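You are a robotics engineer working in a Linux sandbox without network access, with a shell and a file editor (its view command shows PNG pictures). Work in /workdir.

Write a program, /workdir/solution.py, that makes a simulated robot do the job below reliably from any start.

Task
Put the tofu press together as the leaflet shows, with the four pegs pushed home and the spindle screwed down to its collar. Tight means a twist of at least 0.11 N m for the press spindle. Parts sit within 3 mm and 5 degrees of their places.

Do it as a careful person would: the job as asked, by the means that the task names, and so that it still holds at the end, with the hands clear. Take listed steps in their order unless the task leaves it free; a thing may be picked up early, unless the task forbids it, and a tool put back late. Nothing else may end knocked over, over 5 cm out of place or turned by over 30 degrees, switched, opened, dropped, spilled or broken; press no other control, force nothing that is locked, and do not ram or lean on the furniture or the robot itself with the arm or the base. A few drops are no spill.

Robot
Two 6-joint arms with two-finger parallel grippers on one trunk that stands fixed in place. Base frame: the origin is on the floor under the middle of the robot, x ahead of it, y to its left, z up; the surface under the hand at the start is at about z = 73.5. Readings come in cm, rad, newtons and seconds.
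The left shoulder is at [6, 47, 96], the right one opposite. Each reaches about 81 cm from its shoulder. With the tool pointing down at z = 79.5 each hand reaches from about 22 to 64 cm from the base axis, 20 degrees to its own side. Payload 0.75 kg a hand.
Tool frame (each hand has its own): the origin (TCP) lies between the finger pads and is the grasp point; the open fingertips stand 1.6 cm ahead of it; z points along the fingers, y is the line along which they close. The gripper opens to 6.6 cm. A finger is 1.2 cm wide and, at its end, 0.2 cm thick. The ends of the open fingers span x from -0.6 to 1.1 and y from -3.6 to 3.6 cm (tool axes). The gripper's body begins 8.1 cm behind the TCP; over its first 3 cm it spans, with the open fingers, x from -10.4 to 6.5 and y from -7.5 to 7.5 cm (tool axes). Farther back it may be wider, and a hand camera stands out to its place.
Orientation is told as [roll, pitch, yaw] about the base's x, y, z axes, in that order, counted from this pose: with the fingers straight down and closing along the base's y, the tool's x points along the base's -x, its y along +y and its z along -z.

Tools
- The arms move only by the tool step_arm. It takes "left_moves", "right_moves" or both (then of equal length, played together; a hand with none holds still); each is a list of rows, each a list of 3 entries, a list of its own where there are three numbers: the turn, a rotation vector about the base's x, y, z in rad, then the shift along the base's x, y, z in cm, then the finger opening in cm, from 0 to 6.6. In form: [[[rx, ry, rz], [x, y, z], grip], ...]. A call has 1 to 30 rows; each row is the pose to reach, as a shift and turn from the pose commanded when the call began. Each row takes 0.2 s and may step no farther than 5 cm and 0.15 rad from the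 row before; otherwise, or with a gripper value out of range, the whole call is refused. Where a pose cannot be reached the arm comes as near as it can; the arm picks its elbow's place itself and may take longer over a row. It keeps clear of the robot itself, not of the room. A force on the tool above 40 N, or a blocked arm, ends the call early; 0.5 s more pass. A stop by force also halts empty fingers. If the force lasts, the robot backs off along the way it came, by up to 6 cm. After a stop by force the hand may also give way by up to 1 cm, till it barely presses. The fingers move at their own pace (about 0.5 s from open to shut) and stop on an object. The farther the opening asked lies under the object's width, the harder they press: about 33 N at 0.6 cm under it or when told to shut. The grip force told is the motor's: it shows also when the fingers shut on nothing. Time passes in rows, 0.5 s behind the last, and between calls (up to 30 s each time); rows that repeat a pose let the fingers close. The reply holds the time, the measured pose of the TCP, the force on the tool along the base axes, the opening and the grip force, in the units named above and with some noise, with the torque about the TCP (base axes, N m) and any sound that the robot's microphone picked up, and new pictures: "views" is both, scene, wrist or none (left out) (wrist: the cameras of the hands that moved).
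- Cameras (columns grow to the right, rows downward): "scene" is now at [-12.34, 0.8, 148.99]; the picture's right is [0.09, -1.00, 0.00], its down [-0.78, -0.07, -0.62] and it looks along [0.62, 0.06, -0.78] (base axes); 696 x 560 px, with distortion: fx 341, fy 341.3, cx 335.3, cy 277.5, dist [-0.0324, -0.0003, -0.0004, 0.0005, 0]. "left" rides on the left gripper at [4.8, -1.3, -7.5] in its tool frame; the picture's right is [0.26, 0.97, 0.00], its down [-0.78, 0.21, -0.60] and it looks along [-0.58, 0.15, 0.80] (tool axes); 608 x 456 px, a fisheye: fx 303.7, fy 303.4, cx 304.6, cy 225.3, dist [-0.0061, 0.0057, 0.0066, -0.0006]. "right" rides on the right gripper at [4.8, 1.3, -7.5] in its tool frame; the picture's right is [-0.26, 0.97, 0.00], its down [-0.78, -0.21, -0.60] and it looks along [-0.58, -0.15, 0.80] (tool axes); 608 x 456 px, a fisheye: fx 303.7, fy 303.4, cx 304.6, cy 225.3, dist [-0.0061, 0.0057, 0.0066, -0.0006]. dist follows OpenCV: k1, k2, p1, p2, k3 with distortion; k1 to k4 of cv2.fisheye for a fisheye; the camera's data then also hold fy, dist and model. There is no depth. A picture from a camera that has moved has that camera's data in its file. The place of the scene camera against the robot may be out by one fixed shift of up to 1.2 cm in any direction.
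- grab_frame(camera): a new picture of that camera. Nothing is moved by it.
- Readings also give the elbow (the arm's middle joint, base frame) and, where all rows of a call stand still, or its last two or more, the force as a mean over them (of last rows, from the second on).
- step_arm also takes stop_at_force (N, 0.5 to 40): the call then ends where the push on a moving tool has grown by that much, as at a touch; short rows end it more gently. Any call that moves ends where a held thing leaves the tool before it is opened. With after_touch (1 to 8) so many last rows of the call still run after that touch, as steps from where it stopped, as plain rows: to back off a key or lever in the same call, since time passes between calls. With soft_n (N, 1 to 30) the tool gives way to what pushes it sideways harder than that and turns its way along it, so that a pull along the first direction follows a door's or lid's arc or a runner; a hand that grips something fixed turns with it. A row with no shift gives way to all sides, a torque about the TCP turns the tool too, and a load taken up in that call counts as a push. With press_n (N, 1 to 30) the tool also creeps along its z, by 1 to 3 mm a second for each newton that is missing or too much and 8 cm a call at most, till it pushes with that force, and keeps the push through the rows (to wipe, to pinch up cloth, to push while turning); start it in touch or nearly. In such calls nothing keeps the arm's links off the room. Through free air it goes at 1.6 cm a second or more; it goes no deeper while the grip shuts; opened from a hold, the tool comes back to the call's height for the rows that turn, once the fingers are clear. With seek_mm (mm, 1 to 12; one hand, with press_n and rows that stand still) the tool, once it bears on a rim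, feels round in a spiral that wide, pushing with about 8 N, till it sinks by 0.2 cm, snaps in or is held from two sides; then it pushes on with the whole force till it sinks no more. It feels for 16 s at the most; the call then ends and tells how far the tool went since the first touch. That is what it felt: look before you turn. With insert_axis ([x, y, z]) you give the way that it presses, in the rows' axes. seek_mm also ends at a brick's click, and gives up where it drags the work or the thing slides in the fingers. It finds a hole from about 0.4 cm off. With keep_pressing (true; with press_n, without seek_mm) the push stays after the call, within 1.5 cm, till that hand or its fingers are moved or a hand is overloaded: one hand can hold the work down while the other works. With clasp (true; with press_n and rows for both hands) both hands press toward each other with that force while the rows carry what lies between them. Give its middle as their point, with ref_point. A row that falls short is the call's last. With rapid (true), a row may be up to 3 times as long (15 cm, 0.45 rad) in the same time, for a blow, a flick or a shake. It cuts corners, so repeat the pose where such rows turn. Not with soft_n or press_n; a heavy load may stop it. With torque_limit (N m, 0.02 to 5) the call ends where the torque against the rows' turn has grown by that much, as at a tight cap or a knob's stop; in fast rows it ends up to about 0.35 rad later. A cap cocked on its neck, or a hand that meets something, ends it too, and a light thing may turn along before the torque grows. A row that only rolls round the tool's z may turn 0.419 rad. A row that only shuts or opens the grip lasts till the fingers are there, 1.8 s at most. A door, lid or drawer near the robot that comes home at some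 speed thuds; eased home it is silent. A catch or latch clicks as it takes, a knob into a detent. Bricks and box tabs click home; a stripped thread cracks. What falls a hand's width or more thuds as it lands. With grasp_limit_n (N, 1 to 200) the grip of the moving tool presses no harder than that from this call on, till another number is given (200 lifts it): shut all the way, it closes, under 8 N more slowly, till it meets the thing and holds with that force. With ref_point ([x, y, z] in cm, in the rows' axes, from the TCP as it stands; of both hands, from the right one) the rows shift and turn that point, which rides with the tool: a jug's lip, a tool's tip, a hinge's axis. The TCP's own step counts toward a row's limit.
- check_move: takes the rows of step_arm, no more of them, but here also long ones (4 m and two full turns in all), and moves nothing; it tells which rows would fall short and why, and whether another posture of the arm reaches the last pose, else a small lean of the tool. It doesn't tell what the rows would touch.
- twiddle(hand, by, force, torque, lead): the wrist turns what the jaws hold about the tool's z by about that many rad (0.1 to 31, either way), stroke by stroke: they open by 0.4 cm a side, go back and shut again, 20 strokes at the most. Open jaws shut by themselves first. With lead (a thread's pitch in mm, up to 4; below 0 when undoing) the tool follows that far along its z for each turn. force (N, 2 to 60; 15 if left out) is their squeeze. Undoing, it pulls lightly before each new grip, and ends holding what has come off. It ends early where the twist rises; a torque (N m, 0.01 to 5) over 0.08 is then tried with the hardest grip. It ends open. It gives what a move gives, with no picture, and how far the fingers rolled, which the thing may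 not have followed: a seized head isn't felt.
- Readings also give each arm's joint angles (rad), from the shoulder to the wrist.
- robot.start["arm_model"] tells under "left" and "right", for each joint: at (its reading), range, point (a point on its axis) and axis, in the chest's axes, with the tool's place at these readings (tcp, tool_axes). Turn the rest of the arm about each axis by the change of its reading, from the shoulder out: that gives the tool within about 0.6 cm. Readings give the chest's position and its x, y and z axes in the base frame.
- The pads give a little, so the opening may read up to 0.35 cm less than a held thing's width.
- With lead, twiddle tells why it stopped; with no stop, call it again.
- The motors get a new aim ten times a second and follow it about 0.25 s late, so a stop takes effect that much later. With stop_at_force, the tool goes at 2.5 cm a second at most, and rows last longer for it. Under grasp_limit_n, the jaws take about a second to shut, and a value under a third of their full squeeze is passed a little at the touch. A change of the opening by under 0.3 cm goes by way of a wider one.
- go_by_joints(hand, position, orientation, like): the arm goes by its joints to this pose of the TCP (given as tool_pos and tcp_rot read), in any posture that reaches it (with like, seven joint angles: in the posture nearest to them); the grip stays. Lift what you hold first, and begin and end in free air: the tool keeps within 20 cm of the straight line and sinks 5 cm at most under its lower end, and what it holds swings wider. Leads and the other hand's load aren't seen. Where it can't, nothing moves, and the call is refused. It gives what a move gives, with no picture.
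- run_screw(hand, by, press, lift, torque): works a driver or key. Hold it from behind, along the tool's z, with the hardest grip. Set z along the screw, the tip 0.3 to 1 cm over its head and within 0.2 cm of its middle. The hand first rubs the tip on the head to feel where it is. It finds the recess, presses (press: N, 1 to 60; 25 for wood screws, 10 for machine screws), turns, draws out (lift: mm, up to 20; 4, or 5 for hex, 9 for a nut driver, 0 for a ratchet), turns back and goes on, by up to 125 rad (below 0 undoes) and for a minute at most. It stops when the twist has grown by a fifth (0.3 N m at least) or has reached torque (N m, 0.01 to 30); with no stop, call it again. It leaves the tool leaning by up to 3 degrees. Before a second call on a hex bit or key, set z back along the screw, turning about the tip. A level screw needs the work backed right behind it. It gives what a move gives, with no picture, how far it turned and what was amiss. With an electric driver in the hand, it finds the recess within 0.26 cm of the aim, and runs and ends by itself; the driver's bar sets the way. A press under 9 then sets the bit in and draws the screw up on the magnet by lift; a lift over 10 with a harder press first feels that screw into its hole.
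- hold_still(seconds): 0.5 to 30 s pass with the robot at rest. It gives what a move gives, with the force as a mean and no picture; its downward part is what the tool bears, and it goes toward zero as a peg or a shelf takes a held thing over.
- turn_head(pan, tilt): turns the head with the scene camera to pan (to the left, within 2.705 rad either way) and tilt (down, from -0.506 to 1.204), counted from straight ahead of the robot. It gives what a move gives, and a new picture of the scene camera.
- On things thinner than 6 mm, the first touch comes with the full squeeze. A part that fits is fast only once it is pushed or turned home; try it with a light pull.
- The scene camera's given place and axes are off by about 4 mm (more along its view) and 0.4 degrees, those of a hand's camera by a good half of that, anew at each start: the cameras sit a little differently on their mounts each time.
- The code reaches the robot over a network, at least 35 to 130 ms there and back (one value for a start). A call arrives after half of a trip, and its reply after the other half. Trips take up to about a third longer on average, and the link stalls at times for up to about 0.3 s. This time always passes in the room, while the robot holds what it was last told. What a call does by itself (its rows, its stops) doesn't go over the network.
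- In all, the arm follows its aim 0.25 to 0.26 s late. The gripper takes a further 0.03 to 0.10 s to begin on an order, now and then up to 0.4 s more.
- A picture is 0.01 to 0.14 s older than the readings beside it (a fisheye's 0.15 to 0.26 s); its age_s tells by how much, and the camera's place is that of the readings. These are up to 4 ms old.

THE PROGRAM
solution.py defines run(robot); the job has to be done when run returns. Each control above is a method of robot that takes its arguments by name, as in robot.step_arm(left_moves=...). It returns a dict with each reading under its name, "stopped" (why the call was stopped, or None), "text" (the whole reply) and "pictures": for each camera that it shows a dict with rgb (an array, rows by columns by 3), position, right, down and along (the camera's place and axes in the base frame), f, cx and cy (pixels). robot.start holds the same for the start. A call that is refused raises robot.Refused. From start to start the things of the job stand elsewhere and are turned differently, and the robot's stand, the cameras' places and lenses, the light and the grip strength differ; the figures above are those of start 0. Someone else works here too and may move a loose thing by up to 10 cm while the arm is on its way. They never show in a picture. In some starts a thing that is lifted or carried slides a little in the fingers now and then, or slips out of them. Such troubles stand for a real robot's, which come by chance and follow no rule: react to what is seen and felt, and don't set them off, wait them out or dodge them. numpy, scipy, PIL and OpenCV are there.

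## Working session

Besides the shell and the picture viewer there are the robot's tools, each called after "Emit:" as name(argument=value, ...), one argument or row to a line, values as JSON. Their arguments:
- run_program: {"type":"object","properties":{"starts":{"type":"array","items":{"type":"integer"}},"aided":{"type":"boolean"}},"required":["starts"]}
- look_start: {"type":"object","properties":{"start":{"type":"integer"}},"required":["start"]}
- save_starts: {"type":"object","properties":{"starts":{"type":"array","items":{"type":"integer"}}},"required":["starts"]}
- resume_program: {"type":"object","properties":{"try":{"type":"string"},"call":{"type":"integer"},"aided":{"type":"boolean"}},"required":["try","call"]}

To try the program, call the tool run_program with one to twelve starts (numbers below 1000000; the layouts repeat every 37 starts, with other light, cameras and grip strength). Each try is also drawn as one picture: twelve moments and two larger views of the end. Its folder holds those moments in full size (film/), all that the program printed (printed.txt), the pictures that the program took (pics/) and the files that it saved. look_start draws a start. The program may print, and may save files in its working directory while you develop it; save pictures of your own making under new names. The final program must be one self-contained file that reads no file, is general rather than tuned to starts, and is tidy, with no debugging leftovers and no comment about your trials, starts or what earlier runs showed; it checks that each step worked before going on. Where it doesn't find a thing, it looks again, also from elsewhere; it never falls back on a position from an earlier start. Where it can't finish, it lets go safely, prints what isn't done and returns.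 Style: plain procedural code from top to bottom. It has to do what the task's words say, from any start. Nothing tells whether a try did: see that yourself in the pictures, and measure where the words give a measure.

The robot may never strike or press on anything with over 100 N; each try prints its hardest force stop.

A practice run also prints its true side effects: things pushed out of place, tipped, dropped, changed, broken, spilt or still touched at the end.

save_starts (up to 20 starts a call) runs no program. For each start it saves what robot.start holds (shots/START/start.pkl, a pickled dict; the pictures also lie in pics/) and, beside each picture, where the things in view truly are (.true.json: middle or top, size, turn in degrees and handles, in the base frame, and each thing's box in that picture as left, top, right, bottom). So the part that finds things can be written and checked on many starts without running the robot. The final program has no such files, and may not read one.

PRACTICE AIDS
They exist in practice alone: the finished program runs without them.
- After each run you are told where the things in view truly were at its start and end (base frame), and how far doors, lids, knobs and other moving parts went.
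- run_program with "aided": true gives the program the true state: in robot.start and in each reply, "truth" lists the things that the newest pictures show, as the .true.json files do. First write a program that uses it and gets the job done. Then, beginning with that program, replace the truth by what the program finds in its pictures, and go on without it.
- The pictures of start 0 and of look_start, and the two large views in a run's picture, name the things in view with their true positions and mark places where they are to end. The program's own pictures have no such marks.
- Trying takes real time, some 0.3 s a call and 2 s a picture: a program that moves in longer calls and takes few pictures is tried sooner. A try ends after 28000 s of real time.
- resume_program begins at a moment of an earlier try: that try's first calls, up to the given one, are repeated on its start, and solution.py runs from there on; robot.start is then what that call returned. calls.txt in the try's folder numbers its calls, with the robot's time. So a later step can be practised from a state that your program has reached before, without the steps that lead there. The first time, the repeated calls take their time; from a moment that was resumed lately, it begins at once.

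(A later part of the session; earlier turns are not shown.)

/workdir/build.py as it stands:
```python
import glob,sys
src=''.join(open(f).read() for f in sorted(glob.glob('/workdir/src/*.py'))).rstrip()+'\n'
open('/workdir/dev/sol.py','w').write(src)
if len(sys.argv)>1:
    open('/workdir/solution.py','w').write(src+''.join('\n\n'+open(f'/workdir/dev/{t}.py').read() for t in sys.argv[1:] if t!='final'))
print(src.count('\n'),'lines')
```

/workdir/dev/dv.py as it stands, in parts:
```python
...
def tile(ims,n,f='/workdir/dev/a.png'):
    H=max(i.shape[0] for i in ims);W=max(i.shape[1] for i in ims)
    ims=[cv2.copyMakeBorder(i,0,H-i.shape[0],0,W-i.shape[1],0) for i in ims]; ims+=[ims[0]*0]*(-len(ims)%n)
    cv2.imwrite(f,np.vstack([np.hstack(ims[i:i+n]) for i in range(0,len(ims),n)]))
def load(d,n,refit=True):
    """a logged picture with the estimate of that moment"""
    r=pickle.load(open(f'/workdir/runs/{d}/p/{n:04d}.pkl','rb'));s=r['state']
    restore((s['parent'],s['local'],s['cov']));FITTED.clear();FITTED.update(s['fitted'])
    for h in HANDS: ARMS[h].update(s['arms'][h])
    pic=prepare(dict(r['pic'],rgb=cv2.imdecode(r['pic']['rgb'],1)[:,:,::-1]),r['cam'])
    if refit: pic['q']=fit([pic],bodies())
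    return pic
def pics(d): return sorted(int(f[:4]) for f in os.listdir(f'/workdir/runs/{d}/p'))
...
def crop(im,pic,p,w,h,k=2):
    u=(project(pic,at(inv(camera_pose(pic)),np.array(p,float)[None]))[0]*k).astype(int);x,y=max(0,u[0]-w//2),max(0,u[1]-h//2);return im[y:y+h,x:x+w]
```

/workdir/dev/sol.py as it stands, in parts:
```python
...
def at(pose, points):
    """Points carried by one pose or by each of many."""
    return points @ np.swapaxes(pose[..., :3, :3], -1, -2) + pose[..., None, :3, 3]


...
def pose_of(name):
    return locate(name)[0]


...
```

```bash
cd /workdir && cat dev/tail.py dev/sub1.py dev/exp2.py dev/stub.py; ls runs
```

```text
# ================= DEV ONLY =================
import pickle, time, traceback, copy, os, sys, builtins
cv2.setNumThreads(1)
np.set_printoptions(precision=2, suppress=True, linewidth=200)
DEV = dict(n=0, t=0, job=None, pics=0, truth={}, resume=None, stop=None)
def dlog(*a):
    with open('log.txt', 'a') as f: builtins.print(f"{DEV['n']:4d} {DEV['t']:6.1f}", *a, file=f)
def ddump(fn, o):
    with open(fn, 'ab') as f: pickle.dump(o, f)
def print(*a):
    dlog('PRINT', *a)
    if 'ot done' in str(a[0]): builtins.print(*a)
def dstate():
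    p, l, c = remember()
    return dict(parent=p, local=l, cov=c, arms=copy.deepcopy(ARMS), fitted=dict(FITTED), n=DEV['n'], job=DEV['job'])
class Spy:
    def __init__(s, r): s.r = r; s.start = r.start; s.Refused = r.Refused
    def __getattr__(s, k):
        def call(**kw):
            o = getattr(s.r, k)(**kw); DEV['n'] += 1; DEV['t'] = o.get('t', DEV['t']); DEV['o'] = o if 't' in o else DEV.get('o')
            ddump('calls.pkl', dict(n=DEV['n'], k=k, kw=kw, who=sys._getframe(1).f_code.co_name, arms=copy.deepcopy(ARMS), r={a: b for a, b in o.items() if a != 'pictures'}))
            for c, p in (o.get('pictures') or {}).items():
                os.makedirs('p', exist_ok=True)
                pickle.dump(dict(cam=c, pic=dict(p, rgb=cv2.imencode('.jpg', p['rgb'][:, :, ::-1], [1, 96, cv2.IMWRITE_JPEG_SAMPLING_FACTOR, cv2.IMWRITE_JPEG_SAMPLING_FACTOR_444])[1]), state=dstate(), truth=o.get('truth')), open(f"p/{DEV['n']:04d}.pkl", 'wb'))
            for l in o.get('text', '').split('\n'):
                if 'stops so far' not in l and any(w in l.lower() for w in ('sound', 'heard', 'micro', 'reach', 'stop', 'short', 'clear')): dlog('TEXT', l[:300])
            return o
        return call
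def _wrap(name, after):
    f = globals()[name]
    def g(*a, **k):
        t = time.process_time(); o = f(*a, **k); after(o, time.process_time() - t, *a, **k); return o
    globals()[name] = g
def _mis():
    j = JOBS.get(DEV['job']); o = ''
    for n in PARTS:
        if j and n in PARENT and 'bed' in PARENT and PARTS[n] == j['kind'] and PARENT[n] != 'mat' and (n not in FITTED.values() or n == 'spindle'):
            e = to_step(inv(nearest_twin(n, goal_of(j))) @ pose_of(n))
            if norm(e[:3]) < 12: o += f" mis{e[:3]}{np.degrees(e[3:]).round(1)}"
    return o
def _follow(st, t, robot, hand, path, *a, **k):
    e = pose_of(hand)[:3, 3] - tool_pose(hand, np.array(path[-1]))[:3, 3]; f = sys._getframe(2); o = DEV['o']
    dlog(f"{f.f_back.f_code.co_name}.{f.f_code.co_name} {hand[0]} n{len(path)} e{e} F{o[hand + '_force']} M{o[hand + '_ft_torque']} w{o[hand + '_grip_width']}" + _mis() + (' STOPPED' if st else ''))
def _look(o, t, robot, *a, **k):
    q = o[1]; j = JOBS.get(DEV['job'])
    dlog('LOOK', ''.join(p['camera'][0] for p in o[0]), f'{t:.1f}s', ' '.join(f"{n}:{a:.0f}/{b:.2f}" for n, (a, b) in q.items() if a > 8 and (b < .55 or n == 'bed' or j and PARTS.get(n) == j['kind'])), 'bed', to_step(LOCAL['bed'])[[0, 1, 5]] * [1, 1, 57.3] if 'bed' in PARENT else '', _mis())
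_wrap('follow', _follow); _wrap('look', _look)
_wrap('regain', lambda o, t, name, *a: dlog('REGAIN', name, o))
_wrap('grip', lambda o, t, robot, hand, name, grasp, width, *a: dlog('GRIP', hand, name, 'w', ARMS[hand]['width'], width, 'at', grasp[:3, 3], 'z', grasp[:3, 2], 'tilt', int(np.degrees(np.arccos(-pose_of(hand)[2, 2]))), 'off', to_step(LOCAL[name] @ grasp)))
_wrap('survey', lambda o, t, *a: dlog('SURVEY', f'{t:.1f}s', {n: pose_of(n)[:3, 3].round(1).tolist() + [round(float(pose_of(n)[2, 2]), 1)] for n in bodies()}, [LOCAL[h + ' joints'] * 1000 for h in HANDS]))
_carry_on, _run = carry_on, run
def carry_on(robot, step, job):
    if job['label'] == DEV['stop']: raise SystemError('stop')
    DEV['job'] = job['label']; dlog('JOB', step.__name__, job['label']); pickle.dump(dict(dstate(), t=DEV['t']), open(f"ck_{DEV['n']}.pkl", 'wb'))
    o = _carry_on(robot, step, job)
    if DEV.get('after'): DEV['after'](robot, step, job, o)
    return o
START = int(os.getcwd().split('start')[-1].split('_')[0]) if 'start' in os.getcwd() else -1
def run(robot):
    spy = Spy(robot); t0 = time.time()
    try:
        if robot.start['t'] > 1:
            import glob
            cks = [pickle.load(open(f, 'rb')) for f in glob.glob('/workdir/dev/resume/*.pkl')]
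            s = min(cks, key=lambda s: sum(norm(s['arms'][h]['read'] - read_joints(robot.start, h)) for h in HANDS))
            restore((s['parent'], s['local'], s['cov'])); FITTED.update(s['fitted']); DEV['n'] = s['n']
            for h in HANDS: ARMS[h].update(s['arms'][h])
            (DEV['resume'] or finish)(spy)
        else: _run(spy)
    except Exception:
        dlog(traceback.format_exc()); builtins.print(traceback.format_exc()[-150:])
    pickle.dump(dstate(), open('end.pkl', 'wb'))
    dlog('END', len(FITTED), f'wall {time.time() - t0:.0f} cpu {time.process_time():.0f}')
_keep = ('upright', 'beam', 'upper', 'spindle') if START // 37 == 1 else ('slat', 'side', 'lid', 'block')
for _l in list(JOBS):
    if not any(k in _l for k in _keep): del JOBS[_l]
if START // 37 != 1:
    def assemble(robot):
        for _ in range(len(JOBS) + 2):
            if not undone() or not carry_on(robot, fit_part, JOBS[undone()[0]]): break
        return undone()
def _over(robot, step, job, ok):
    if step.__name__ == 'tighten' and ok and START in (44, 47):
        hand, grasp, sweep = plan_stroke()
        reach_for(robot, hand, "spindle", grasp, KNOB_FLATS); grip(robot, hand, "spindle", grasp, KNOB_FLATS)
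        s = on_thread(); dlog('OVERTURN')
        for a in np.arange(.04, 1.0, .04):
            follow(robot, hand, [joints_for(hand, s @ turn(Z, -a) @ inv(LOCAL["spindle"]))], 0)
        attach('spindle', 'bed'); back_off(robot, hand, 'spindle'); loosen('bed', 10 * JOLT * FLAT); look(robot)
DEV['after'] = _over
_send = send
def send(robot, commands, **k):
    if DEV['t'] > 700: raise SystemError('time')
    return _send(robot, commands, **k)
_push = push_in
def push_in(robot, name, job, aside):
    ok = _push(robot, name, job, aside)
    if not ok and name == 'spindle' and is_started(name, job):
        job['floor'] = misfit(name, job)[0]; dlog('FLOOR', job['floor']); return True
    DEV['fails'] = 0 if ok else DEV.get('fails', 0) + 1
    if DEV['fails'] > 5: raise SystemError('fails')
    return ok
def run(robot):
    import pickle,os
    S=int(os.getcwd().split('start')[-1])//37
    begin_estimate(robot.start); begin_arms()
    Q={'left':np.array([-0.25,0.6,0.8,0.3,1.4,0.3]),'right':np.array([0.35,0.85,0.69,1.46,0.78,1.53])}
    for h in HANDS: follow(robot,h,[posture(h)-[0,.2,0,0,0,0],parking(h),Q[h]])
    out=[]
    def go(tag,paths,**kw):
        C={}
        for h in HANDS:
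            a=ARMS[h];last=a['read'];way=np.zeros(6);cs=[]
            for w in paths[h]:
                m=np.abs(w-last)>.0012;way=np.where(m,np.sign(w-last),way);last=np.where(m,w,last);cs.append(w+SAG+BAND*way)
            if row_count(h,a['command'],cs[0],4.9,.145)>1: cs[0]=(cs[0]+a['command'])/2
            C[h]=np.array(cs)
        try: r=send(robot,C,**kw)
        except robot.Refused as e: out.append(('refused',str(e)));return
        out.append((tag,{h:paths[h][-1] for h in HANDS},{k:v for k,v in r.items() if k!='pictures'})); pickle.dump(out,open('exp.pkl','wb'))
    def stage(h,k,dz,rad,least=.005):
        T=tool_pose(h,Q[h]);tip=T[:3,3]-[0,0,6];w=T[:3,3]-20*T[:3,2];r=unit(w-shoulder(h));ax=np.cross(w-tip,r);om=ax*rad/(ax@ax+60)
        f=lambda k:joints_for(h,shift(tip+[0,0,dz*k])@from_step(np.r_[0,0,0,-k*om])@shift(-tip)@T)
        if k<=0: return f(k)
        d=f(0)-f(1);return f(0)-k*np.copysign(np.maximum(np.abs(d),least),d+1e-5)
    V={0:[('V0',[1,1,0],[-.33,-.66,-1],1,0,{}),('V1',[2,2,1,0],[-1],1,.3,{})],
       1:[('V2',[2,2,1,0],[-1],1,.55,{}),('V3',[2,2,1.9,1,0],[-.5,-1],1,.55,{})],
       2:[('V4',[2,2,1,0],[-1],1,-.3,{}),('V5',[2,2,1,0],[-1],.5,.55,{})],
       3:[('V6',[2,2,1,0],[-1],.7,.4,dict(stop_at_force=40))],
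       4:[('V8',[2,2,1,0,0,0],[-1,-1,-1],.7,.55,{}),('V9',[1,1,0],[-1],.7,.55,{})]}[S]
    for tag,a,b,dz,rad,kw in V:
        for i in range(16):
            go(tag+'h',{h:[stage(h,k,dz,rad) for k in a] for h in HANDS},**kw)
            go(tag+'i',{h:[stage(h,k,dz,rad) for k in b] for h in HANDS},**kw)
    if S==3:
        for step in (.01,.03,.08,.2):
            go('pre',{h:[stage(h,k,.7,.4) for k in (2,2,1,0)] for h in HANDS})
            for i in range(12):
                C={h:(ARMS[h]['command']+step*(stage(h,0,.7,.4)-stage(h,1,.7,.4)))[None] for h in HANDS};r=send(robot,C)
                out.append(('inch%g'%step,{h:C[h][0] for h in HANDS},{k:v for k,v in r.items() if k!='pictures'}))
    pickle.dump(out,open('exp.pkl','wb'))
"""kinematic stub with perfect perception: tests planning only"""
from dv import *
import sys
class Robot:
    Refused=ZeroDivisionError
    def __init__(s,st):
        s.start=st;s.T={h:tool_pose(h,read_joints(st,h)+SAG) for h in HANDS};s.q={h:read_joints(st,h) for h in HANDS};s.w={h:6.6 for h in HANDS};s.t=0;s.n=0;s.obj={h:0 for h in HANDS}
    def reply(s):
        r=dict(stopped=None,text='',t=s.t)
        for h in HANDS:
            T=tool_pose(h,s.q[h]);r[h+'_tool_pos']=T[:3,3];r[h+'_tcp_rot']=Rotation.from_matrix((T@turn(Y,PI))[:3,:3]).as_euler('xyz');r[h+'_grip_width']=s.w[h];r[h+'_ft_torque']=[0,0,0];r[h+'_force']=[0,0,0]
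        return r
    def step_arm(s,**k):
        for h in HANDS:
            rows=k.get(h+'_moves')
            if not rows: continue
            assert len(rows)<=30;T0=s.T[h]
            for a,b,g in rows:
                T=shift(T0[:3,3]+b);T[:3,:3]=Rotation.from_rotvec(a).as_matrix()@T0[:3,:3];d=to_step(inv(s.T[h])@T);assert norm(d[:3])<5 and norm(d[3:])<.15,d
                s.T[h]=T;c=joints_for(h,T)-SAG;s.q[h]=np.clip(s.q[h],c-BAND,c+BAND);s.w[h]=g if g>0 else s.obj[h]
            n=len(rows)
        s.t+=.2*n+.6;s.n+=1
        return dict(s.reply(),stopped='twist' if 'torque_limit' in k and misfit('spindle',JOBS['spindle'])[0]<.05 else None)
LOG=[]
def look(robot,cameras=HANDS,*a,**k): robot.t+=.9;robot.pics+=len(cameras);return [],{n:(99,.9) for n in bodies()}
sol.look=look
g0=sol.grip
def grip(robot,hand,name,grasp,width,*a):
    robot.obj[hand]=width;g0(robot,hand,name,grasp,width,*a);LOG.append(hand[0].upper()+'%d'%np.degrees(np.arccos(min(1,-pose_of(hand)[2,2]))))
sol.grip=grip
b0=sol.back_off
def back_off(robot,hand,name,*a):
    if PARENT[name]=='bed':
        q=posture(hand);LOG.append('>%d'%np.degrees(np.arccos(min(1,-pose_of(hand)[2,2])))+('!%.1f'%strain(q) if strain(q)>1 else ''))
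    b0(robot,hand,name,*a)
    if PARENT[name]=='bed': LOCAL[name]=LOCAL[name]@shift((0,0,.4))
sol.back_off=back_off
SP=pickle.load(open('/workdir/dev/spindles.pkl','rb')) if os.path.exists('/workdir/dev/spindles.pkl') else {}
def setup(s):
    st=pickle.load(open(f'/workdir/shots/{s}/start.pkl','rb'));r=Robot(st);r.pics=0;tr=truth(s)
    begin_estimate(st);begin_arms();FITTED.clear()
    for n,T in tr.items(): put(n,None if n=='mat' else 'mat',T,JOLT)
    rng=np.random.default_rng(s)
    for n in PARTS:
        while n not in PARENT:
            p=at(tr['mat'],rng.uniform((-22,-42,0),(14,-2,0))[None])
            if all(body_distance(m,at(inv(pose_of(m)),p+(0,0,2.5)))[0]>(2.4 if m=='mat' else 4) for m in bodies()): put(n,'mat',shift(p[0])@turn(Z,rng.uniform(0,6)),JOLT)
    for h in HANDS: follow(r,h,[parking(h)])
    return r
if __name__=='__main__':
  for s in map(int,sys.argv[1:]):
    r=setup(s);t=time.time();LOG.clear()
    for j in JOBS.values():
        LOG.append(' '+j['kind'][:3]+':')
        if not carry_on(r,fit_part,j): LOG.append('FAIL');break
    else:
        try: h,g,sw=plan_stroke();LOG.append(' turn:%s%d/%d'%(h[0],np.degrees(np.arccos(-g[2,2])),round(np.degrees(sw))))
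        except RuntimeError as e: LOG.append(' turn:FAIL')
    print(s,f'cpu{time.time()-t:.0f} t{r.t:.0f} p{r.pics}',''.join(LOG),flush=True)
  import resource;print('rss MB',resource.getrusage(resource.RUSAGE_SELF).ru_maxrss/1000)
003_start0
004_start0
005_start1
005_start2
005_start5
005_start6
006_start0
006_start2
006_start3
006_start5
007_start0
007_start10
007_start2
007_start7
008_start2
009_start40
009_start43
009_start44
009_start47
009_start77
009_start81
009_start82
009_start84
010_start117
010_start154
010_start43
010_start6
010_start80
```

View /workdir/start0/pics/000_scene.png

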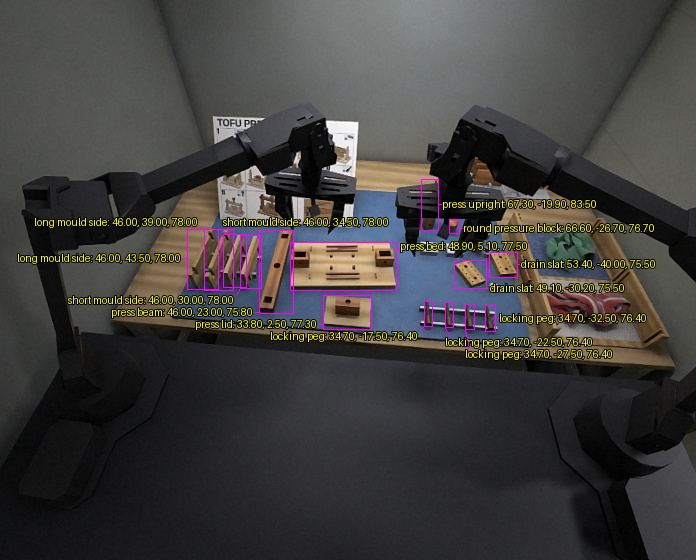

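```bash
cd /workdir/dev && cat lg dv.py sm.py; ./lg 009_start43 500 570 | cut -c1-230
```

```text
#!/bin/bash
# lg run from to [grep]
awk -v a=$2 -v b=$3 '$1>=a && $1<=b' /workdir/runs/$1/log.txt | grep -E "${4:-.}" | tr -s ' ' | sed 's/\[ /[/g; s/ \]/]/g; s/, /,/g; s/ M\[[^]]*\]//; s/ w[0-9.]* mis/ mis/' | cut -c1-${W:-170}
import os
os.environ['OPENBLAS_NUM_THREADS']='1'
import pickle,json,time,sys
import sol
from sol import *
np.set_printoptions(precision=3,suppress=True,linewidth=170)
KIND={'press bed':'bed','long mould side':'long side','short mould side':'short side','drain slat':'slat','press upright':'upright','locking peg':'peg','press lid':'lid','round pressure block':'block','press beam':'beam'}
def tpose(t):
    k=KIND[t['name']]; T=shift(t['centre'])@turn(Z,np.radians(t['yaw']))
    if k=='peg': return k,T@turn(X,PI/2)@shift((0,0,-3.4))
    return k,T@shift((0,0,-t['size'][2]/2))
def truth(s):
    T={}
    for c in ['scene','left','right']:
        for t in json.load(open(f'/workdir/shots/{s%37}/pics/000_{c}.true.json'))['things']: T[(t['name'],tuple(t['centre']))]=t
    out={}
    for t in T.values():
        k,P=tpose(t); out[next(n for n in PARTS if PARTS[n]==k and n not in out)]=P
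    o=np.mean([T[:2,3] for k,T in out.items() if 'long' in k],0)-[46,41.25]
    return {'mat':shift((56.5+o[0],2.5+o[1],74.7)),**out}
def draw(pic,names=None,k=2,gam=.75,balls=False):
    im=cv2.resize((255*(pic['rgb'][:,:,::-1]/255)**gam).astype(np.uint8),None,fx=k,fy=k,interpolation=cv2.INTER_CUBIC)
    e=expected_edges(pic,names or bodies())
    if balls:
        b=pic['balls']
        for c in b[b[:,2]>0]:
            a=unit(np.cross(c[:3],[1,.1,0]));d=unit(np.cross(c[:3],a));t=np.linspace(0,6.28,20)[:,None]
            cv2.polylines(im,[((project(pic,c[:3]+c[3]*(a*np.cos(t)+d*np.sin(t)))+.5)*k).astype(np.int32)],True,(255,120,0))
    for u,c in zip(e['pixels'],e['lone']):
        cv2.circle(im,tuple(np.round(((u+.5)*k-.5)*16).astype(int).tolist()),8,(0,255,0) if c else (0,255,255),-1,cv2.LINE_AA,4)
    return im
def tile(ims,n,f='/workdir/dev/a.png'):
    H=max(i.shape[0] for i in ims);W=max(i.shape[1] for i in ims)
    ims=[cv2.copyMakeBorder(i,0,H-i.shape[0],0,W-i.shape[1],0) for i in ims]; ims+=[ims[0]*0]*(-len(ims)%n)
    cv2.imwrite(f,np.vstack([np.hstack(ims[i:i+n]) for i in range(0,len(ims),n)]))
def load(d,n,refit=True):
    """a logged picture with the estimate of that moment"""
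    r=pickle.load(open(f'/workdir/runs/{d}/p/{n:04d}.pkl','rb'));s=r['state']
    restore((s['parent'],s['local'],s['cov']));FITTED.clear();FITTED.update(s['fitted'])
    for h in HANDS: ARMS[h].update(s['arms'][h])
    pic=prepare(dict(r['pic'],rgb=cv2.imdecode(r['pic']['rgb'],1)[:,:,::-1]),r['cam'])
    if refit: pic['q']=fit([pic],bodies())
    return pic
def pics(d): return sorted(int(f[:4]) for f in os.listdir(f'/workdir/runs/{d}/p'))
def wire(im,pic,name,k=2,first=1):
    b=model(name);V=inv(camera_pose(pic))@pose_of(name)
    for f,hf,rd in list(zip(b['frames'],b['half'],b['round']))[first:]:
        P=at(V@f,solid_edges(hf,rd)[0]);P=P[P[:,2]>1]
        for u in project(pic,P): cv2.circle(im,tuple(np.round(((u+.5)*k-.5)*16).astype(int).tolist()),8,(0,0,255),-1,cv2.LINE_AA,4)
    return im
def crop(im,pic,p,w,h,k=2):
    u=(project(pic,at(inv(camera_pose(pic)),np.array(p,float)[None]))[0]*k).astype(int);x,y=max(0,u[0]-w//2),max(0,u[1]-h//2);return im[y:y+h,x:x+w]
"""compact trace of a run: one line per job"""
import re,sys,glob
for d in sys.argv[1:]:
  for f in sorted(glob.glob(f'/workdir/runs/{d}/log.txt')):
    print('==',f.split('/')[-2]);o='';last=''
    for l in open(f):
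        w=l.split()
        if len(w)<3 or not w[0].isdigit(): continue
        m=re.search(r'mis\[([^\]]*)\]',l);m=[float(x) for x in m[1].split()] if m else None
        if w[2]=='JOB': print(o);o=f"{w[0]} {' '.join(w[4:])}:"
        elif w[2]=='GRIP': o+=' G'+w[3][0]+re.search(r'tilt (\d+)',l)[1]
        elif w[2]=='PRINT': o+=' !'+' '.join(w[3:]).split(':')[-1][:40]
        elif w[2]=='REGAIN' and w[-1]=='True': o+=' R'+w[3][:3]
        elif w[2].startswith('line_up'): o+='.';last='L'
        elif w[2].startswith('push_in'): last='P'
        elif w[2].startswith('place.glide'): last='^'
        elif w[2].startswith('let_go'): last='='
        elif w[2]=='LOOK' and last:
            if m: o+=(f"{10*(m[0]**2+m[1]**2)**.5:.1f} " if last=='L' else f"{last}{m[2]:.2f} " if last!='^' else '^')
            last=''
    print(o)
 501 522.0 LOOK lr 0.1s bed:51/0.80 spindle:182/0.65 bed [-8.53 0.09 89.99] mis[0.07 -0.06 2.27][0. 0. -0.2]
 502 523.3 push_in.glide r n2 e[0.15 0.16 0.64] F[6.3,9.2,6.7] mis[0.21 -0.24 2.04][-0.6 -0.4 0.1]
 505 524.3 LOOK lr 0.1s bed:51/0.78 spindle:170/0.62 peg 1:40/0.53 peg 4:24/0.50 bed [-8.49 0.15 89.86] mis[0. 0.01 2.02][0.4 0.2 0.1]
 506 525.5 let_go.glide r n1 e[-0.07 -0.05 0.07] F[-7.4,-11.4,-3.0] mis[-0.08 0.14 2.09][0.7 0.5 0.]
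 508 528.2 get_clear.glide r n4 e[0.35 -0.04 -0.11] F[10.1,13.3,0.0] mis[-0.08 0.14 2.09][0.7 0.5 0.]
 511 529.0 LOOK lr 0.2s bed:51/0.78 spindle:197/0.65 bed [-8.55 0.11 90.09] mis[-0.09 0.08 2.03][0.7 0.5 -0.9]
 511 529.0 JOB tighten spindle
 512 533.7 tighten.travel r n18 e[-0.4 -0.09 0.58] F[4.3,3.3,6.5] mis[-0.09 0.08 2.03][0.7 0.5 -0.9]
 513 537.5 reach_for.travel l n16 e[-0.01 -0.13 -0.24] F[2.4,-1.7,-3.3] mis[-0.09 0.08 2.03][0.7 0.5 -0.9]
 515 538.5 LOOK l 0.1s bed:85/0.75 spindle:94/0.64 bed [-8.54 0.1 90.09] mis[-0.09 0.07 2.02][0.4 0.3 -0.8]
 516 539.9 reach_for.settle l n3 e[-0.47 -0.08 -0.09] F[-10.1,10.9,-3.0] mis[-0.09 0.07 2.02][0.4 0.3 -0.8]
 517 541.1 reach_for.settle l n3 e[0.07 -0. 0.17] F[-8.0,6.7,-1.9] mis[-0.09 0.07 2.02][0.4 0.3 -0.8]
 518 542.1 reach_for.glide l n2 e[0.01 -0.03 -0.02] F[-10.1,10.6,-2.3] mis[-0.09 0.07 2.02][0.4 0.3 -0.8]
 520 542.9 LOOK l 0.1s bed:67/0.74 upright 2:19/0.41 spindle:94/0.55 bed [-8.54 0.1 90.08] mis[-0.08 0.05 2.03][0.2 0.3 -0.6]
 521 544.1 reach_for.glide l n2 e[-0.14 0.05 -0.42] F[-11.3,11.1,-2.8] mis[-0.08 0.05 2.03][0.2 0.3 -0.6]
 522 544.9 reach_for.glide l n1 e[0.12 0.01 -0.27] F[11.1,-13.8,-0.1] mis[-0.08 0.05 2.03][0.2 0.3 -0.6]
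 523 546.5 GRIP left spindle w 4.17 3.88 at [0.02 0.03 8.27] z [-0.25 -0.43 -0.87] tilt 30 off [-0.02 -0. -0.18 0. 0. 0.]
 524 549.3 carry_on.tighten l n9 e[0.14 -0.03 -0.] F[-14.6,11.0,-0.8] mis[0.12 -0.06 1.94][0.3 -0.1 -0.1]
 527 551.1 LOOK l 0.1s bed:46/0.83 spindle:100/0.59 bed [-8.54 0.1 89.93] mis[0.04 -0.09 1.95][-0.6 -0.3 1.6]
 528 554.1 carry_on.tighten l n10 e[0.19 0.13 0.12] F[-10.1,12.6,-2.7] mis[-0.06 -0.08 1.95][-0.6 0.4 1.6]
 529 555.0 tighten.glide l n1 e[0.12 0.06 0.08] F[-10.4,12.7,-2.2] mis[-0.06 -0.08 1.95][-0.6 0.4 1.6]
 530 556.5 GRIP left spindle w 4.17 3.88 at [0.02 0.03 8.27] z [-0.25 -0.43 -0.87] tilt 31 off [0.14 -0. 0.05 -0. 0.01 0.]
 531 559.7 carry_on.tighten l n10 e[0.01 -0.03 -0.03] F[-15.0,9.8,-1.0] mis[-0.02 -0.01 1.83][0.2 0.1 -0.3]
 534 561.5 LOOK l 0.1s bed:44/0.81 spindle:96/0.59 peg 4:20/0.52 bed [-8.55 0.11 89.97] mis[0.04 -0.06 1.9][-0.6 -0.2 -0.1]
 535 564.3 carry_on.tighten l n10 e[-0.01 0.04 -0.07] F[-10.1,11.4,-2.6] mis[-0.03 -0.07 1.9][-0.5 0.4 -0.1]
 536 565.9 GRIP left spindle w 4.17 3.88 at [0.02 0.03 8.27] z [-0.25 -0.43 -0.87] tilt 31 off [-0.01 0. -0.03 -0. 0. -0.]
 537 568.5 carry_on.tighten l n9 e[0.02 0.03 -0.02] F[-14.8,10.7,-0.6] mis[-0. 0.1 1.79][0.6 0.2 -0.2]
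 540 570.3 LOOK l 0.1s bed:48/0.82 spindle:98/0.59 peg 4:16/0.49 bed [-8.54 0.1 89.93] mis[0.05 -0.08 1.81][-0.7 -0.3 0.7]
 541 573.1 carry_on.tighten l n10 e[0.06 -0.01 -0.04] F[-9.5,11.3,-3.0] mis[-0.05 -0.08 1.81][-0.6 0.5 0.7]
 542 574.6 GRIP left spindle w 4.17 3.88 at [0.02 0.03 8.27] z [-0.25 -0.43 -0.87] tilt 31 off [0.01 0. -0.04 -0. 0. 0.]
 543 577.1 carry_on.tighten l n9 e[0. -0.02 -0.] F[-15.1,10.5,-0.9] mis[-0.07 0.04 1.72][0.4 0.4 -0.2]
 546 578.9 LOOK l 0.1s bed:58/0.83 spindle:86/0.59 peg 4:18/0.50 bed [-8.53 0.11 90.04] mis[-0.03 -0.14 1.69][-1. 0.3 1.6]
 547 581.7 carry_on.tighten l n10 e[-0.18 0.14 -0.08] F[-9.6,11.6,-2.3] mis[-0.14 -0.04 1.69][-0.2 1. 1.6]
 548 582.5 tighten.glide l n1 e[-0.11 -0.06 -0.01] F[-11.4,12.1,-2.8] mis[-0.14 -0.04 1.69][-0.2 1. 1.6]
 549 584.0 GRIP left spindle w 4.17 3.88 at [0.02 0.03 8.27] z [-0.25 -0.43 -0.87] tilt 31 off [0.08 0. -0.03 -0. 0.01 0.]
 550 586.7 carry_on.tighten l n10 e[0.02 -0.03 -0.02] F[-14.9,11.0,-2.1] mis[-0.07 0.02 1.58][0.4 0.5 -0.4]
 553 588.5 LOOK l 0.1s bed:45/0.84 spindle:79/0.62 bed [-8.53 0.06 89.98] mis[-0.02 -0.13 1.62][-1. 0.2 -1.3]
 554 591.3 carry_on.tighten l n10 e[-0. -0.03 -0.08] F[-9.5,11.5,-3.1] mis[-0.12 -0.05 1.62][-0.4 1. -1.3]
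 555 592.8 GRIP left spindle w 4.17 3.88 at [0.02 0.03 8.27] z [-0.25 -0.43 -0.87] tilt 31 off [-0.02 0. -0.06 -0. 0. 0.]
 556 595.7 carry_on.tighten l n9 e[-0.02 -0.02 -0.01] F[-14.8,10.0,-0.1] mis[-0.11 0.05 1.52][0.4 0.6 -0.5]
 559 597.5 LOOK l 0.1s bed:48/0.84 spindle:86/0.58 bed [-8.56 0.06 89.99] mis[0.01 -0.06 1.52][-0.3 -0.1 0.2]
 560 600.3 carry_on.tighten l n10 e[0.02 -0.07 -0.07] F[-10.2,12.3,-2.1] mis[-0.05 -0.04 1.52][-0.2 0.2 0.2]
 561 601.9 GRIP left spindle w 4.17 3.88 at [0.02 0.03 8.27] z [-0.25 -0.43 -0.87] tilt 30 off [0.05 0. -0.08 -0. -0. 0.]
 562 604.3 carry_on.tighten l n9 e[0.1 0.02 -0.01] F[-14.3,10.0,0.3] mis[0.06 0.04 1.43][0.5 0.3 -0.2]
 565 606.1 LOOK l 0.1s bed:55/0.84 spindle:86/0.59 bed [-8.54 0.07 89.98] mis[-0.04 -0.09 1.43][-0.7 0.4 -0.3]
 566 609.0 carry_on.tighten l n10 e[0.07 0.08 0.] F[-7.3,8.0,-0.8] mis[-0.1 -0.01 1.43][-0. 0.8 -0.3]
 567 610.5 GRIP left spindle w 4.17 3.88 at [0.02 0.03 8.27] z [-0.25 -0.43 -0.87] tilt 30 off [0.1 -0. -0.01 0. 0. 0.]
 568 614.2 carry_on.tighten l n9 e[0.05 0.01 -0.05] F[-14.0,10.2,-0.9] mis[-0. 0.06 1.3][0.5 0.3 -0.4]
```

```bash
cd /workdir/dev && awk '$1>=523' ../runs/009_start43/log.txt | grep -E "LOOK|carry_on.tighten|TEXT" | tr -s ' ' | sed 's/\[ /[/g; s/ \]/]/g; s/, /,/g' | grep -oE "^ ?[0-9]+ |M\[[^]]*\] w[0-9.]*|LOOK|mis.*|TEXT.*" | paste -sd' ' | sed 's/ \([0-9]\{3\}\) /\n\1/g' | grep -v "w6.6" | cut -c1-90; echo; ./lg 009_start47 445 548 | cut -c1-200 | head -70
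```

```text
524 M[0.13,0.01,0.13] w4.17 mis[0.12 -0.06 1.94][0.3 -0.1 -0.1] 
527 LOOK mis[0.04 -0.09 1.95][-0.6 -0.3 1.6] 
528 M[-0.06,-0.04,-0.11] w6.54 mis[-0.06 -0.08 1.95][-0.6 0.4 1.6] 
531 M[-0.01,-0.06,0.11] w4.17 mis[-0.02 -0.01 1.83][0.2 0.1 -0.3] 
534 LOOK mis[0.04 -0.06 1.9][-0.6 -0.2 -0.1] 
535 M[-0.08,-0.03,-0.1] w6.54 mis[-0.03 -0.07 1.9][-0.5 0.4 -0.1] 
537 M[-0.05,-0.11,0.15] w4.17 mis[-0. 0.1 1.79][0.6 0.2 -0.2] 
540 LOOK mis[0.05 -0.08 1.81][-0.7 -0.3 0.7] 
541 M[-0.04,-0.02,-0.1] w6.54 mis[-0.05 -0.08 1.81][-0.6 0.5 0.7] 
543 M[0.04,-0.09,0.12] w4.17 mis[-0.07 0.04 1.72][0.4 0.4 -0.2] 
546 LOOK mis[-0.03 -0.14 1.69][-1. 0.3 1.6] 
547 M[-0.06,-0.04,-0.1] w6.54 mis[-0.14 -0.04 1.69][-0.2 1. 1.6] 
550 M[0.11,-0.05,0.12] w4.17 mis[-0.07 0.02 1.58][0.4 0.5 -0.4] 
553 LOOK mis[-0.02 -0.13 1.62][-1. 0.2 -1.3] 
554 M[-0.09,-0.05,-0.07] w6.54 mis[-0.12 -0.05 1.62][-0.4 1. -1.3] 
556 M[0.06,-0.08,0.14] w4.17 mis[-0.11 0.05 1.52][0.4 0.6 -0.5] 
559 LOOK mis[0.01 -0.06 1.52][-0.3 -0.1 0.2] 
560 M[-0.06,-0.07,-0.09] w6.54 mis[-0.05 -0.04 1.52][-0.2 0.2 0.2] 
562 M[-0.02,-0.03,0.12] w4.17 mis[0.06 0.04 1.43][0.5 0.3 -0.2] 
565 LOOK mis[-0.04 -0.09 1.43][-0.7 0.4 -0.3] 
566 M[0.1,0.1,-0.07] w6.54 mis[-0.1 -0.01 1.43][-0. 0.8 -0.3] 
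568 M[0.1,-0.06,0.13] w4.17 mis[-0. 0.06 1.3][0.5 0.3 -0.4] 
571 LOOK mis[-0.07 -0.17 1.31][-1. 0.6 1.2] 
572 M[-0.01,-0.02,-0.1] w6.54 mis[-0.18 -0.03 1.31][-0. 1.1 1.2] 
574 M[0.03,-0.04,0.14] w4.13 mis[-0.1 0.09 1.22][0.6 0.2 -0.4] 
577 LOOK mis[-0.01 -0.14 1.25][-1.2 0.2 -1.7] 
580 M[-0.18,-0.1,0.13] w4.17 mis[-0.07 0.09 1.16][0.7 0. -0.7] 
583 LOOK mis[0. -0.11 1.18][-0.7 -0.1 -1.4] 
586 M[-0.07,-0.1,0.14] w4.17 mis[-0.02 0.06 1.08][0.4 -0.1 -0.4] 
589 LOOK mis[-0.07 -0.22 1.08][-1.7 0.6 -0.7] 
590 M[-0.1,-0.05,-0.07] w6.54 mis[-0.22 -0.05 1.08][-0.3 1.7 -0.7] 
592 M[0.06,-0.04,0.15] w4.17 mis[-0.08 0.13 0.98][0.8 0.3 -0.2] 
595 LOOK mis[0.01 -0.15 1.01][-1.2 -0.1 -1.1] 
596 M[-0.06,-0.09,-0.13] w6.54 mis[-0.12 -0.08 1.01][-0.7 1. -1.1] 
598 M[0.06,-0.12,0.12] w4.17 mis[-0.03 0.12 0.89][0.7 0.1 -0.6] 
601 LOOK mis[-0.05 -0.17 0.92][-1.3 0.4 -0.8] 
602 M[-0.05,-0.03,-0.1] w6.54 mis[-0.17 -0.05 0.92][-0.3 1.4 -0.8] 
604 M[0.04,-0.08,0.14] w4.17 mis[0.02 0.11 0.83][0.7 0.4 -0.5] 
607 LOOK mis[-0.05 -0.16 0.82][-1. 0.5 1.7] 
608 M[-0.07,-0.03,-0.07] w6.54 mis[-0.16 -0.04 0.82][-0.1 1.1 1.7] 
610 M[0.04,-0.06,0.15] w4.13 mis[-0.12 0.03 0.7][0.5 0.1 -0.7] 
613 LOOK mis[-0.01 -0.12 0.77][-1.1 0.1 -2.7] 
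616 M[-0.06,-0.07,0.16] w4.17 mis[-0.01 0.03 0.66][0.6 0.2 -0.5] 
619 LOOK mis[-0.05 -0.14 0.65][-0.9 0.4 -0.1] 
620 M[-0.06,-0.01,-0.1] w6.54 mis[-0.15 -0.03 0.65][-0.1 1. -0.1] 
622 M[0.1,-0.1,0.16] w4.17 mis[-0.08 -0. 0.59][0.4 0.3 -0.5]

 445 482.1 GRIP left peg 4 w 1.46 1.6 at [-0.47 0.27 5.4] z [0.85 -0.49 0.17] tilt 15 off [0.09 -0. -0.01 0. 0. -0.]
 446 488.4 watch.travel r n27 e[0.12 -0.15 0.31] F[-7.8,-16.4,3.5] mis[-0.28 0.23 0.17][5.4 2.9 1.4]
 449 489.2 LOOK lr 0.2s bed:386/0.72 peg 4:40/0.68 bed [-8.52 0.09 89.92] mis[-0.3 0.32 0.09][5.4 2.7 1.3]
 450 490.8 push_in.glide l n3 e[-0.1 -0.07 0.25] F[-11.0,6.8,-1.9] mis[-0.25 0.15 -0.3][0.2 0.2 0.3]
 453 491.6 LOOK lr 0.1s bed:389/0.70 peg 4:42/0.56 bed [-8.5 0.08 90.06] mis[-0.2 0.02 -0.07][-0.3 -0.1 0.3]
 454 492.8 let_go.glide l n1 e[-0.03 0.01 0.02] F[-1.4,0.4,-1.8] mis[-0.22 0.01 -0.04][-0.5 -0.1 0.2]
 456 495.5 get_clear.glide l n4 e[-0.01 0.14 0.29] F[-12.5,8.5,-3.3] mis[-0.22 0.01 -0.04][-0.5 -0.1 0.2]
 459 496.3 LOOK lr 0.2s bed:332/0.67 spindle:71/0.54 peg 4:78/0.66 bed [-8.55 0.07 90.08] mis[-0.22 -0.09 0.06][-0.5 3.1 0.1]
 459 496.3 JOB tighten spindle
 461 507.3 tighten.travel r n41 e[-0.21 -0.68 0.92] F[4.8,1.6,6.1] mis[0.06 0.02 2.05][0.4 -0.5 -0.]
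 462 510.6 reach_for.travel l n13 e[0.11 -0.17 0.45] F[-2.9,4.7,0.6] mis[0.06 0.02 2.05][0.4 -0.5 -0.]
 464 511.5 LOOK l 0.1s bed:91/0.72 spindle:76/0.55 bed [-8.55 0.08 90.01] mis[0.06 0.02 2.04][0.4 -0.4 0.2]
 465 512.9 reach_for.settle l n3 e[-0.2 0.11 -0.29] F[0.2,-1.3,3.1] mis[0.06 0.02 2.04][0.4 -0.4 0.2]
 466 514.2 reach_for.settle l n3 e[-0.17 0.09 -0.04] F[-1.7,0.3,1.3] mis[0.06 0.02 2.04][0.4 -0.4 0.2]
 467 515.2 reach_for.glide l n2 e[0.08 0.02 0.14] F[0.3,-0.5,2.5] mis[0.06 0.02 2.04][0.4 -0.4 0.2]
 469 516.0 LOOK l 0.1s bed:103/0.76 spindle:83/0.54 bed [-8.54 0.08 89.94] mis[0.05 0.02 2.05][0.5 -0.3 0.1]
 470 517.5 reach_for.glide l n3 e[0.07 0.04 0.02] F[0.1,-0.9,3.4] mis[0.05 0.02 2.05][0.5 -0.3 0.1]
 471 519.0 GRIP left spindle w 4.16 3.88 at [0.04 0.07 8.27] z [0.17 0.3 -0.94] tilt 20 off [0.09 -0. -0.06 0. -0. 0.]
 472 524.4 carry_on.tighten l n18 e[0.04 0.08 0.] F[-10.9,6.6,-0.1] mis[-0.01 -0.05 1.88][-0. -0.4 0.6]
 475 526.3 LOOK l 0.1s bed:69/0.80 spindle:90/0.64 bed [-8.53 0.05 89.94] mis[-0.06 0.06 1.9][0.5 0.5 3.6]
 476 530.7 carry_on.tighten l n18 e[0.01 0.13 -0.03] F[-9.4,10.1,-2.2] mis[0.08 0.03 1.9][0.2 -0.7 3.6]
 477 532.2 GRIP left spindle w 4.16 3.88 at [0.04 0.07 8.27] z [0.17 0.3 -0.94] tilt 20 off [0.03 -0. -0.07 0. -0. -0.]
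 478 536.9 carry_on.tighten l n18 e[-0.01 -0.02 -0.02] F[-11.5,6.7,0.2] mis[0.13 0.04 1.71][0.2 -0.8 0.4]
 481 538.7 LOOK l 0.1s bed:65/0.80 spindle:80/0.62 bed [-8.55 0.03 90.07] mis[-0.05 0.01 1.71][0.6 0.1 1.7]
 482 543.2 carry_on.tighten l n18 e[0.09 0.12 -0.07] F[-9.2,11.4,-1.8] mis[0.04 0.04 1.71][-0.2 -0.5 1.7]
 483 544.1 tighten.glide l n1 e[0.01 0.05 -0.12] F[-8.4,11.1,-2.6] mis[0.04 0.04 1.71][-0.2 -0.5 1.7]
 485 546.8 PRINT spindle: the left hand missed the spindle
 486 548.0 get_clear.glide l n3 e[-0.04 -0.01 -0.25] F[-8.7,9.8,-4.1] mis[0.04 0.04 1.71][-0.2 -0.5 1.7]
 487 549.4 tighten.travel r n3 e[0.23 -0.02 -0.04] F[0.8,0.1,4.9] mis[0.04 0.04 1.71][-0.2 -0.5 1.7]
 488 550.9 reach_for.travel l n4 e[-0.06 -0.16 -0.05] F[-12.4,10.1,-4.6] mis[0.04 0.04 1.71][-0.2 -0.5 1.7]
 490 551.7 LOOK l 0.1s bed:164/0.74 spindle:61/0.65 bed [-8.54 0.03 89.97] mis[-0.12 0.01 1.72][0.2 0.9 1.4]
 491 553.1 reach_for.settle l n3 e[-0.09 -0.02 0.11] F[11.2,-10.2,4.0] mis[-0.12 0.01 1.72][0.2 0.9 1.4]
 492 554.2 reach_for.glide l n2 e[0.06 0.1 -0.49] F[14.7,-13.6,2.1] mis[-0.12 0.01 1.72][0.2 0.9 1.4]
 494 555.1 LOOK l 0.1s bed:160/0.75 spindle:75/0.64 bed [-8.54 0.04 89.87] mis[-0.09 0. 1.71][0.3 0.7 1.7]
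 495 556.3 reach_for.glide l n2 e[0.06 0.05 -0.21] F[14.8,-13.1,1.7] mis[-0.09 0. 1.71][0.3 0.7 1.7]
 496 557.1 reach_for.glide l n1 e[-0.08 -0.04 -0.21] F[-2.7,2.9,-3.9] mis[-0.09 0. 1.71][0.3 0.7 1.7]
 498 559.9 PRINT spindle: the left hand missed the spindle
 499 561.3 get_clear.glide l n4 e[0.17 0.06 0.3] F[-12.4,12.8,-4.6] mis[-0.09 0. 1.71][0.3 0.7 1.7]
 500 562.7 tighten.travel r n3 e[-0.16 -0.1 0.31] F[5.3,0.3,5.7] mis[-0.09 0. 1.71][0.3 0.7 1.7]
 501 564.2 reach_for.travel l n4 e[0.18 -0.07 -0.02] F[12.2,-13.8,2.9] mis[-0.09 0. 1.71][0.3 0.7 1.7]
 503 565.0 LOOK l 0.1s bed:102/0.76 spindle:70/0.63 bed [-8.54 0.04 89.82] mis[-0.23 -0.05 1.73][0.3 2.1 1.4]
 504 566.4 reach_for.settle l n3 e[-0.25 -0.07 -0.17] F[12.3,-14.8,2.8] mis[-0.23 -0.05 1.73][0.3 2.1 1.4]
 505 567.6 reach_for.settle l n3 e[-0.03 0.05 0.13] F[12.0,-13.1,3.3] mis[-0.23 -0.05 1.73][0.3 2.1 1.4]
 506 568.6 reach_for.glide l n2 e[0.04 0.09 -0.19] F[3.9,-4.1,3.5] mis[-0.23 -0.05 1.73][0.3 2.1 1.4]
 508 569.5 LOOK l 0.1s bed:110/0.74 spindle:78/0.62 bed [-8.53 0.05 89.79] mis[-0.21 -0.05 1.74][0.2 1.8 1.7]
 509 570.7 reach_for.glide l n2 e[0.13 0.06 0.02] F[8.0,-8.7,3.0] mis[-0.21 -0.05 1.74][0.2 1.8 1.7]
 511 573.4 PRINT spindle: the left hand missed the spindle
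 512 574.9 get_clear.glide l n4 e[0.09 0.06 -0.38] F[-5.6,6.0,-4.5] mis[-0.21 -0.05 1.74][0.2 1.8 1.7]
 513 576.3 reach_for.travel l n3 e[-0.04 0.07 0.3] F[-10.1,13.0,-4.7] mis[-0.21 -0.05 1.74][0.2 1.8 1.7]
 515 577.1 LOOK l 0.1s bed:96/0.76 spindle:69/0.67 bed [-8.53 0.05 89.8] mis[-0.12 -0.16 1.74][-0.6 1.2 2.5]
 516 578.5 reach_for.settle l n3 e[-0.07 -0.1 -0.34] F[12.3,-14.3,2.7] mis[-0.12 -0.16 1.74][-0.6 1.2 2.5]
 517 579.8 reach_for.settle l n3 e[0. -0.1 0.16] F[11.1,-11.4,3.3] mis[-0.12 -0.16 1.74][-0.6 1.2 2.5]
 518 580.8 reach_for.glide l n2 e[0.04 -0.04 -0.08] F[7.6,-9.2,2.1] mis[-0.12 -0.16 1.74][-0.6 1.2 2.5]
 520 581.6 LOOK l 0.1s bed:122/0.76 spindle:81/0.64 bed [-8.53 0.05 89.78] mis[-0.14 -0.13 1.74][-0.5 1.4 2.6]
 521 582.8 reach_for.glide l n2 e[0.02 0.17 0.24] F[-0.1,-1.1,3.4] mis[-0.14 -0.13 1.74][-0.5 1.4 2.6]
 522 583.6 reach_for.glide l n1 e[0.06 0.17 0.12] F[-10.0,11.6,-1.9] mis[-0.14 -0.13 1.74][-0.5 1.4 2.6]
 524 586.4 PRINT spindle: the left hand missed the spindle
 525 587.6 get_clear.glide l n3 e[-0.08 0.03 -0.04] F[-9.8,9.6,-4.7] mis[-0.14 -0.13 1.74][-0.5 1.4 2.6]
 526 589.0 reach_for.travel l n3 e[0.07 0.14 -0.09] F[-8.8,10.0,-4.4] mis[-0.14 -0.13 1.74][-0.5 1.4 2.6]
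 528 589.9 LOOK l 0.1s bed:98/0.74 spindle:68/0.68 bed [-8.53 0.05 89.77] mis[-0.09 -0.15 1.74][-0.5 1. 1.6]
 529 591.3 reach_for.settle l n3 e[0. -0.06 -0.06] F[12.4,-13.4,3.0] mis[-0.09 -0.15 1.74][-0.5 1. 1.6]
 530 592.3 reach_for.glide l n2 e[0.03 -0.03 0.19] F[11.6,-12.5,2.6] mis[-0.09 -0.15 1.74][-0.5 1. 1.6]
 532 593.2 LOOK l 0.1s bed:119/0.75 spindle:77/0.61 bed [-8.52 0.05 89.75] mis[-0.06 -0.11 1.74][-0.2 0.8 1.7]
 533 594.4 reach_for.glide l n2 e[-0.07 -0.01 -0.] F[1.9,-1.2,3.8] mis[-0.06 -0.11 1.74][-0.2 0.8 1.7]
 535 597.1 PRINT spindle: the left hand missed the spindle
 536 598.4 get_clear.glide l n3 e[-0.05 0.05 -0.57] F[-3.9,5.1,-4.3] mis[-0.06 -0.11 1.74][-0.2 0.8 1.7]
 537 599.8 reach_for.travel l n3 e[-0.03 0.08 -0.62] F[-3.9,5.6,-4.0] mis[-0.06 -0.11 1.74][-0.2 0.8 1.7]
 539 600.7 LOOK l 0.1s bed:109/0.76 spindle:77/0.67 bed [-8.52 0.05 89.74] mis[-0.13 -0.12 1.71][-0.3 1.5 2.2]
 540 602.2 reach_for.settle l n3 e[-0.06 -0.04 0.59] F[10.0,-11.0,2.9] mis[-0.13 -0.12 1.71][-0.3 1.5 2.2]
 541 603.5 reach_for.settle l n3 e[-0.05 -0.06 0.13] F[10.8,-12.3,3.5] mis[-0.13 -0.12 1.71][-0.3 1.5 2.2]
```

```bash
cd /workdir && python build.py && cd dev && cat > q1.py <<'E'
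from dv import *
ims=[]
for d,n in (('009_start43',515),('009_start43',527),('009_start43',504),('009_start43',505),('009_start47',464),('009_start43',619)):
    if n not in pics(d): continue
    p=load(d,n);im=cv2.resize((255*(p['rgb'][:,:,::-1]/255)**.7).astype(np.uint8),None,fx=2,fy=2,interpolation=cv2.INTER_CUBIC)
    ims.append(crop(im,p,at(pose_of('spindle'),np.array([[0,0,6.]]))[0],520,480))
tile(ims,3)
E
python q1.py
```

```text
1793 lines
```

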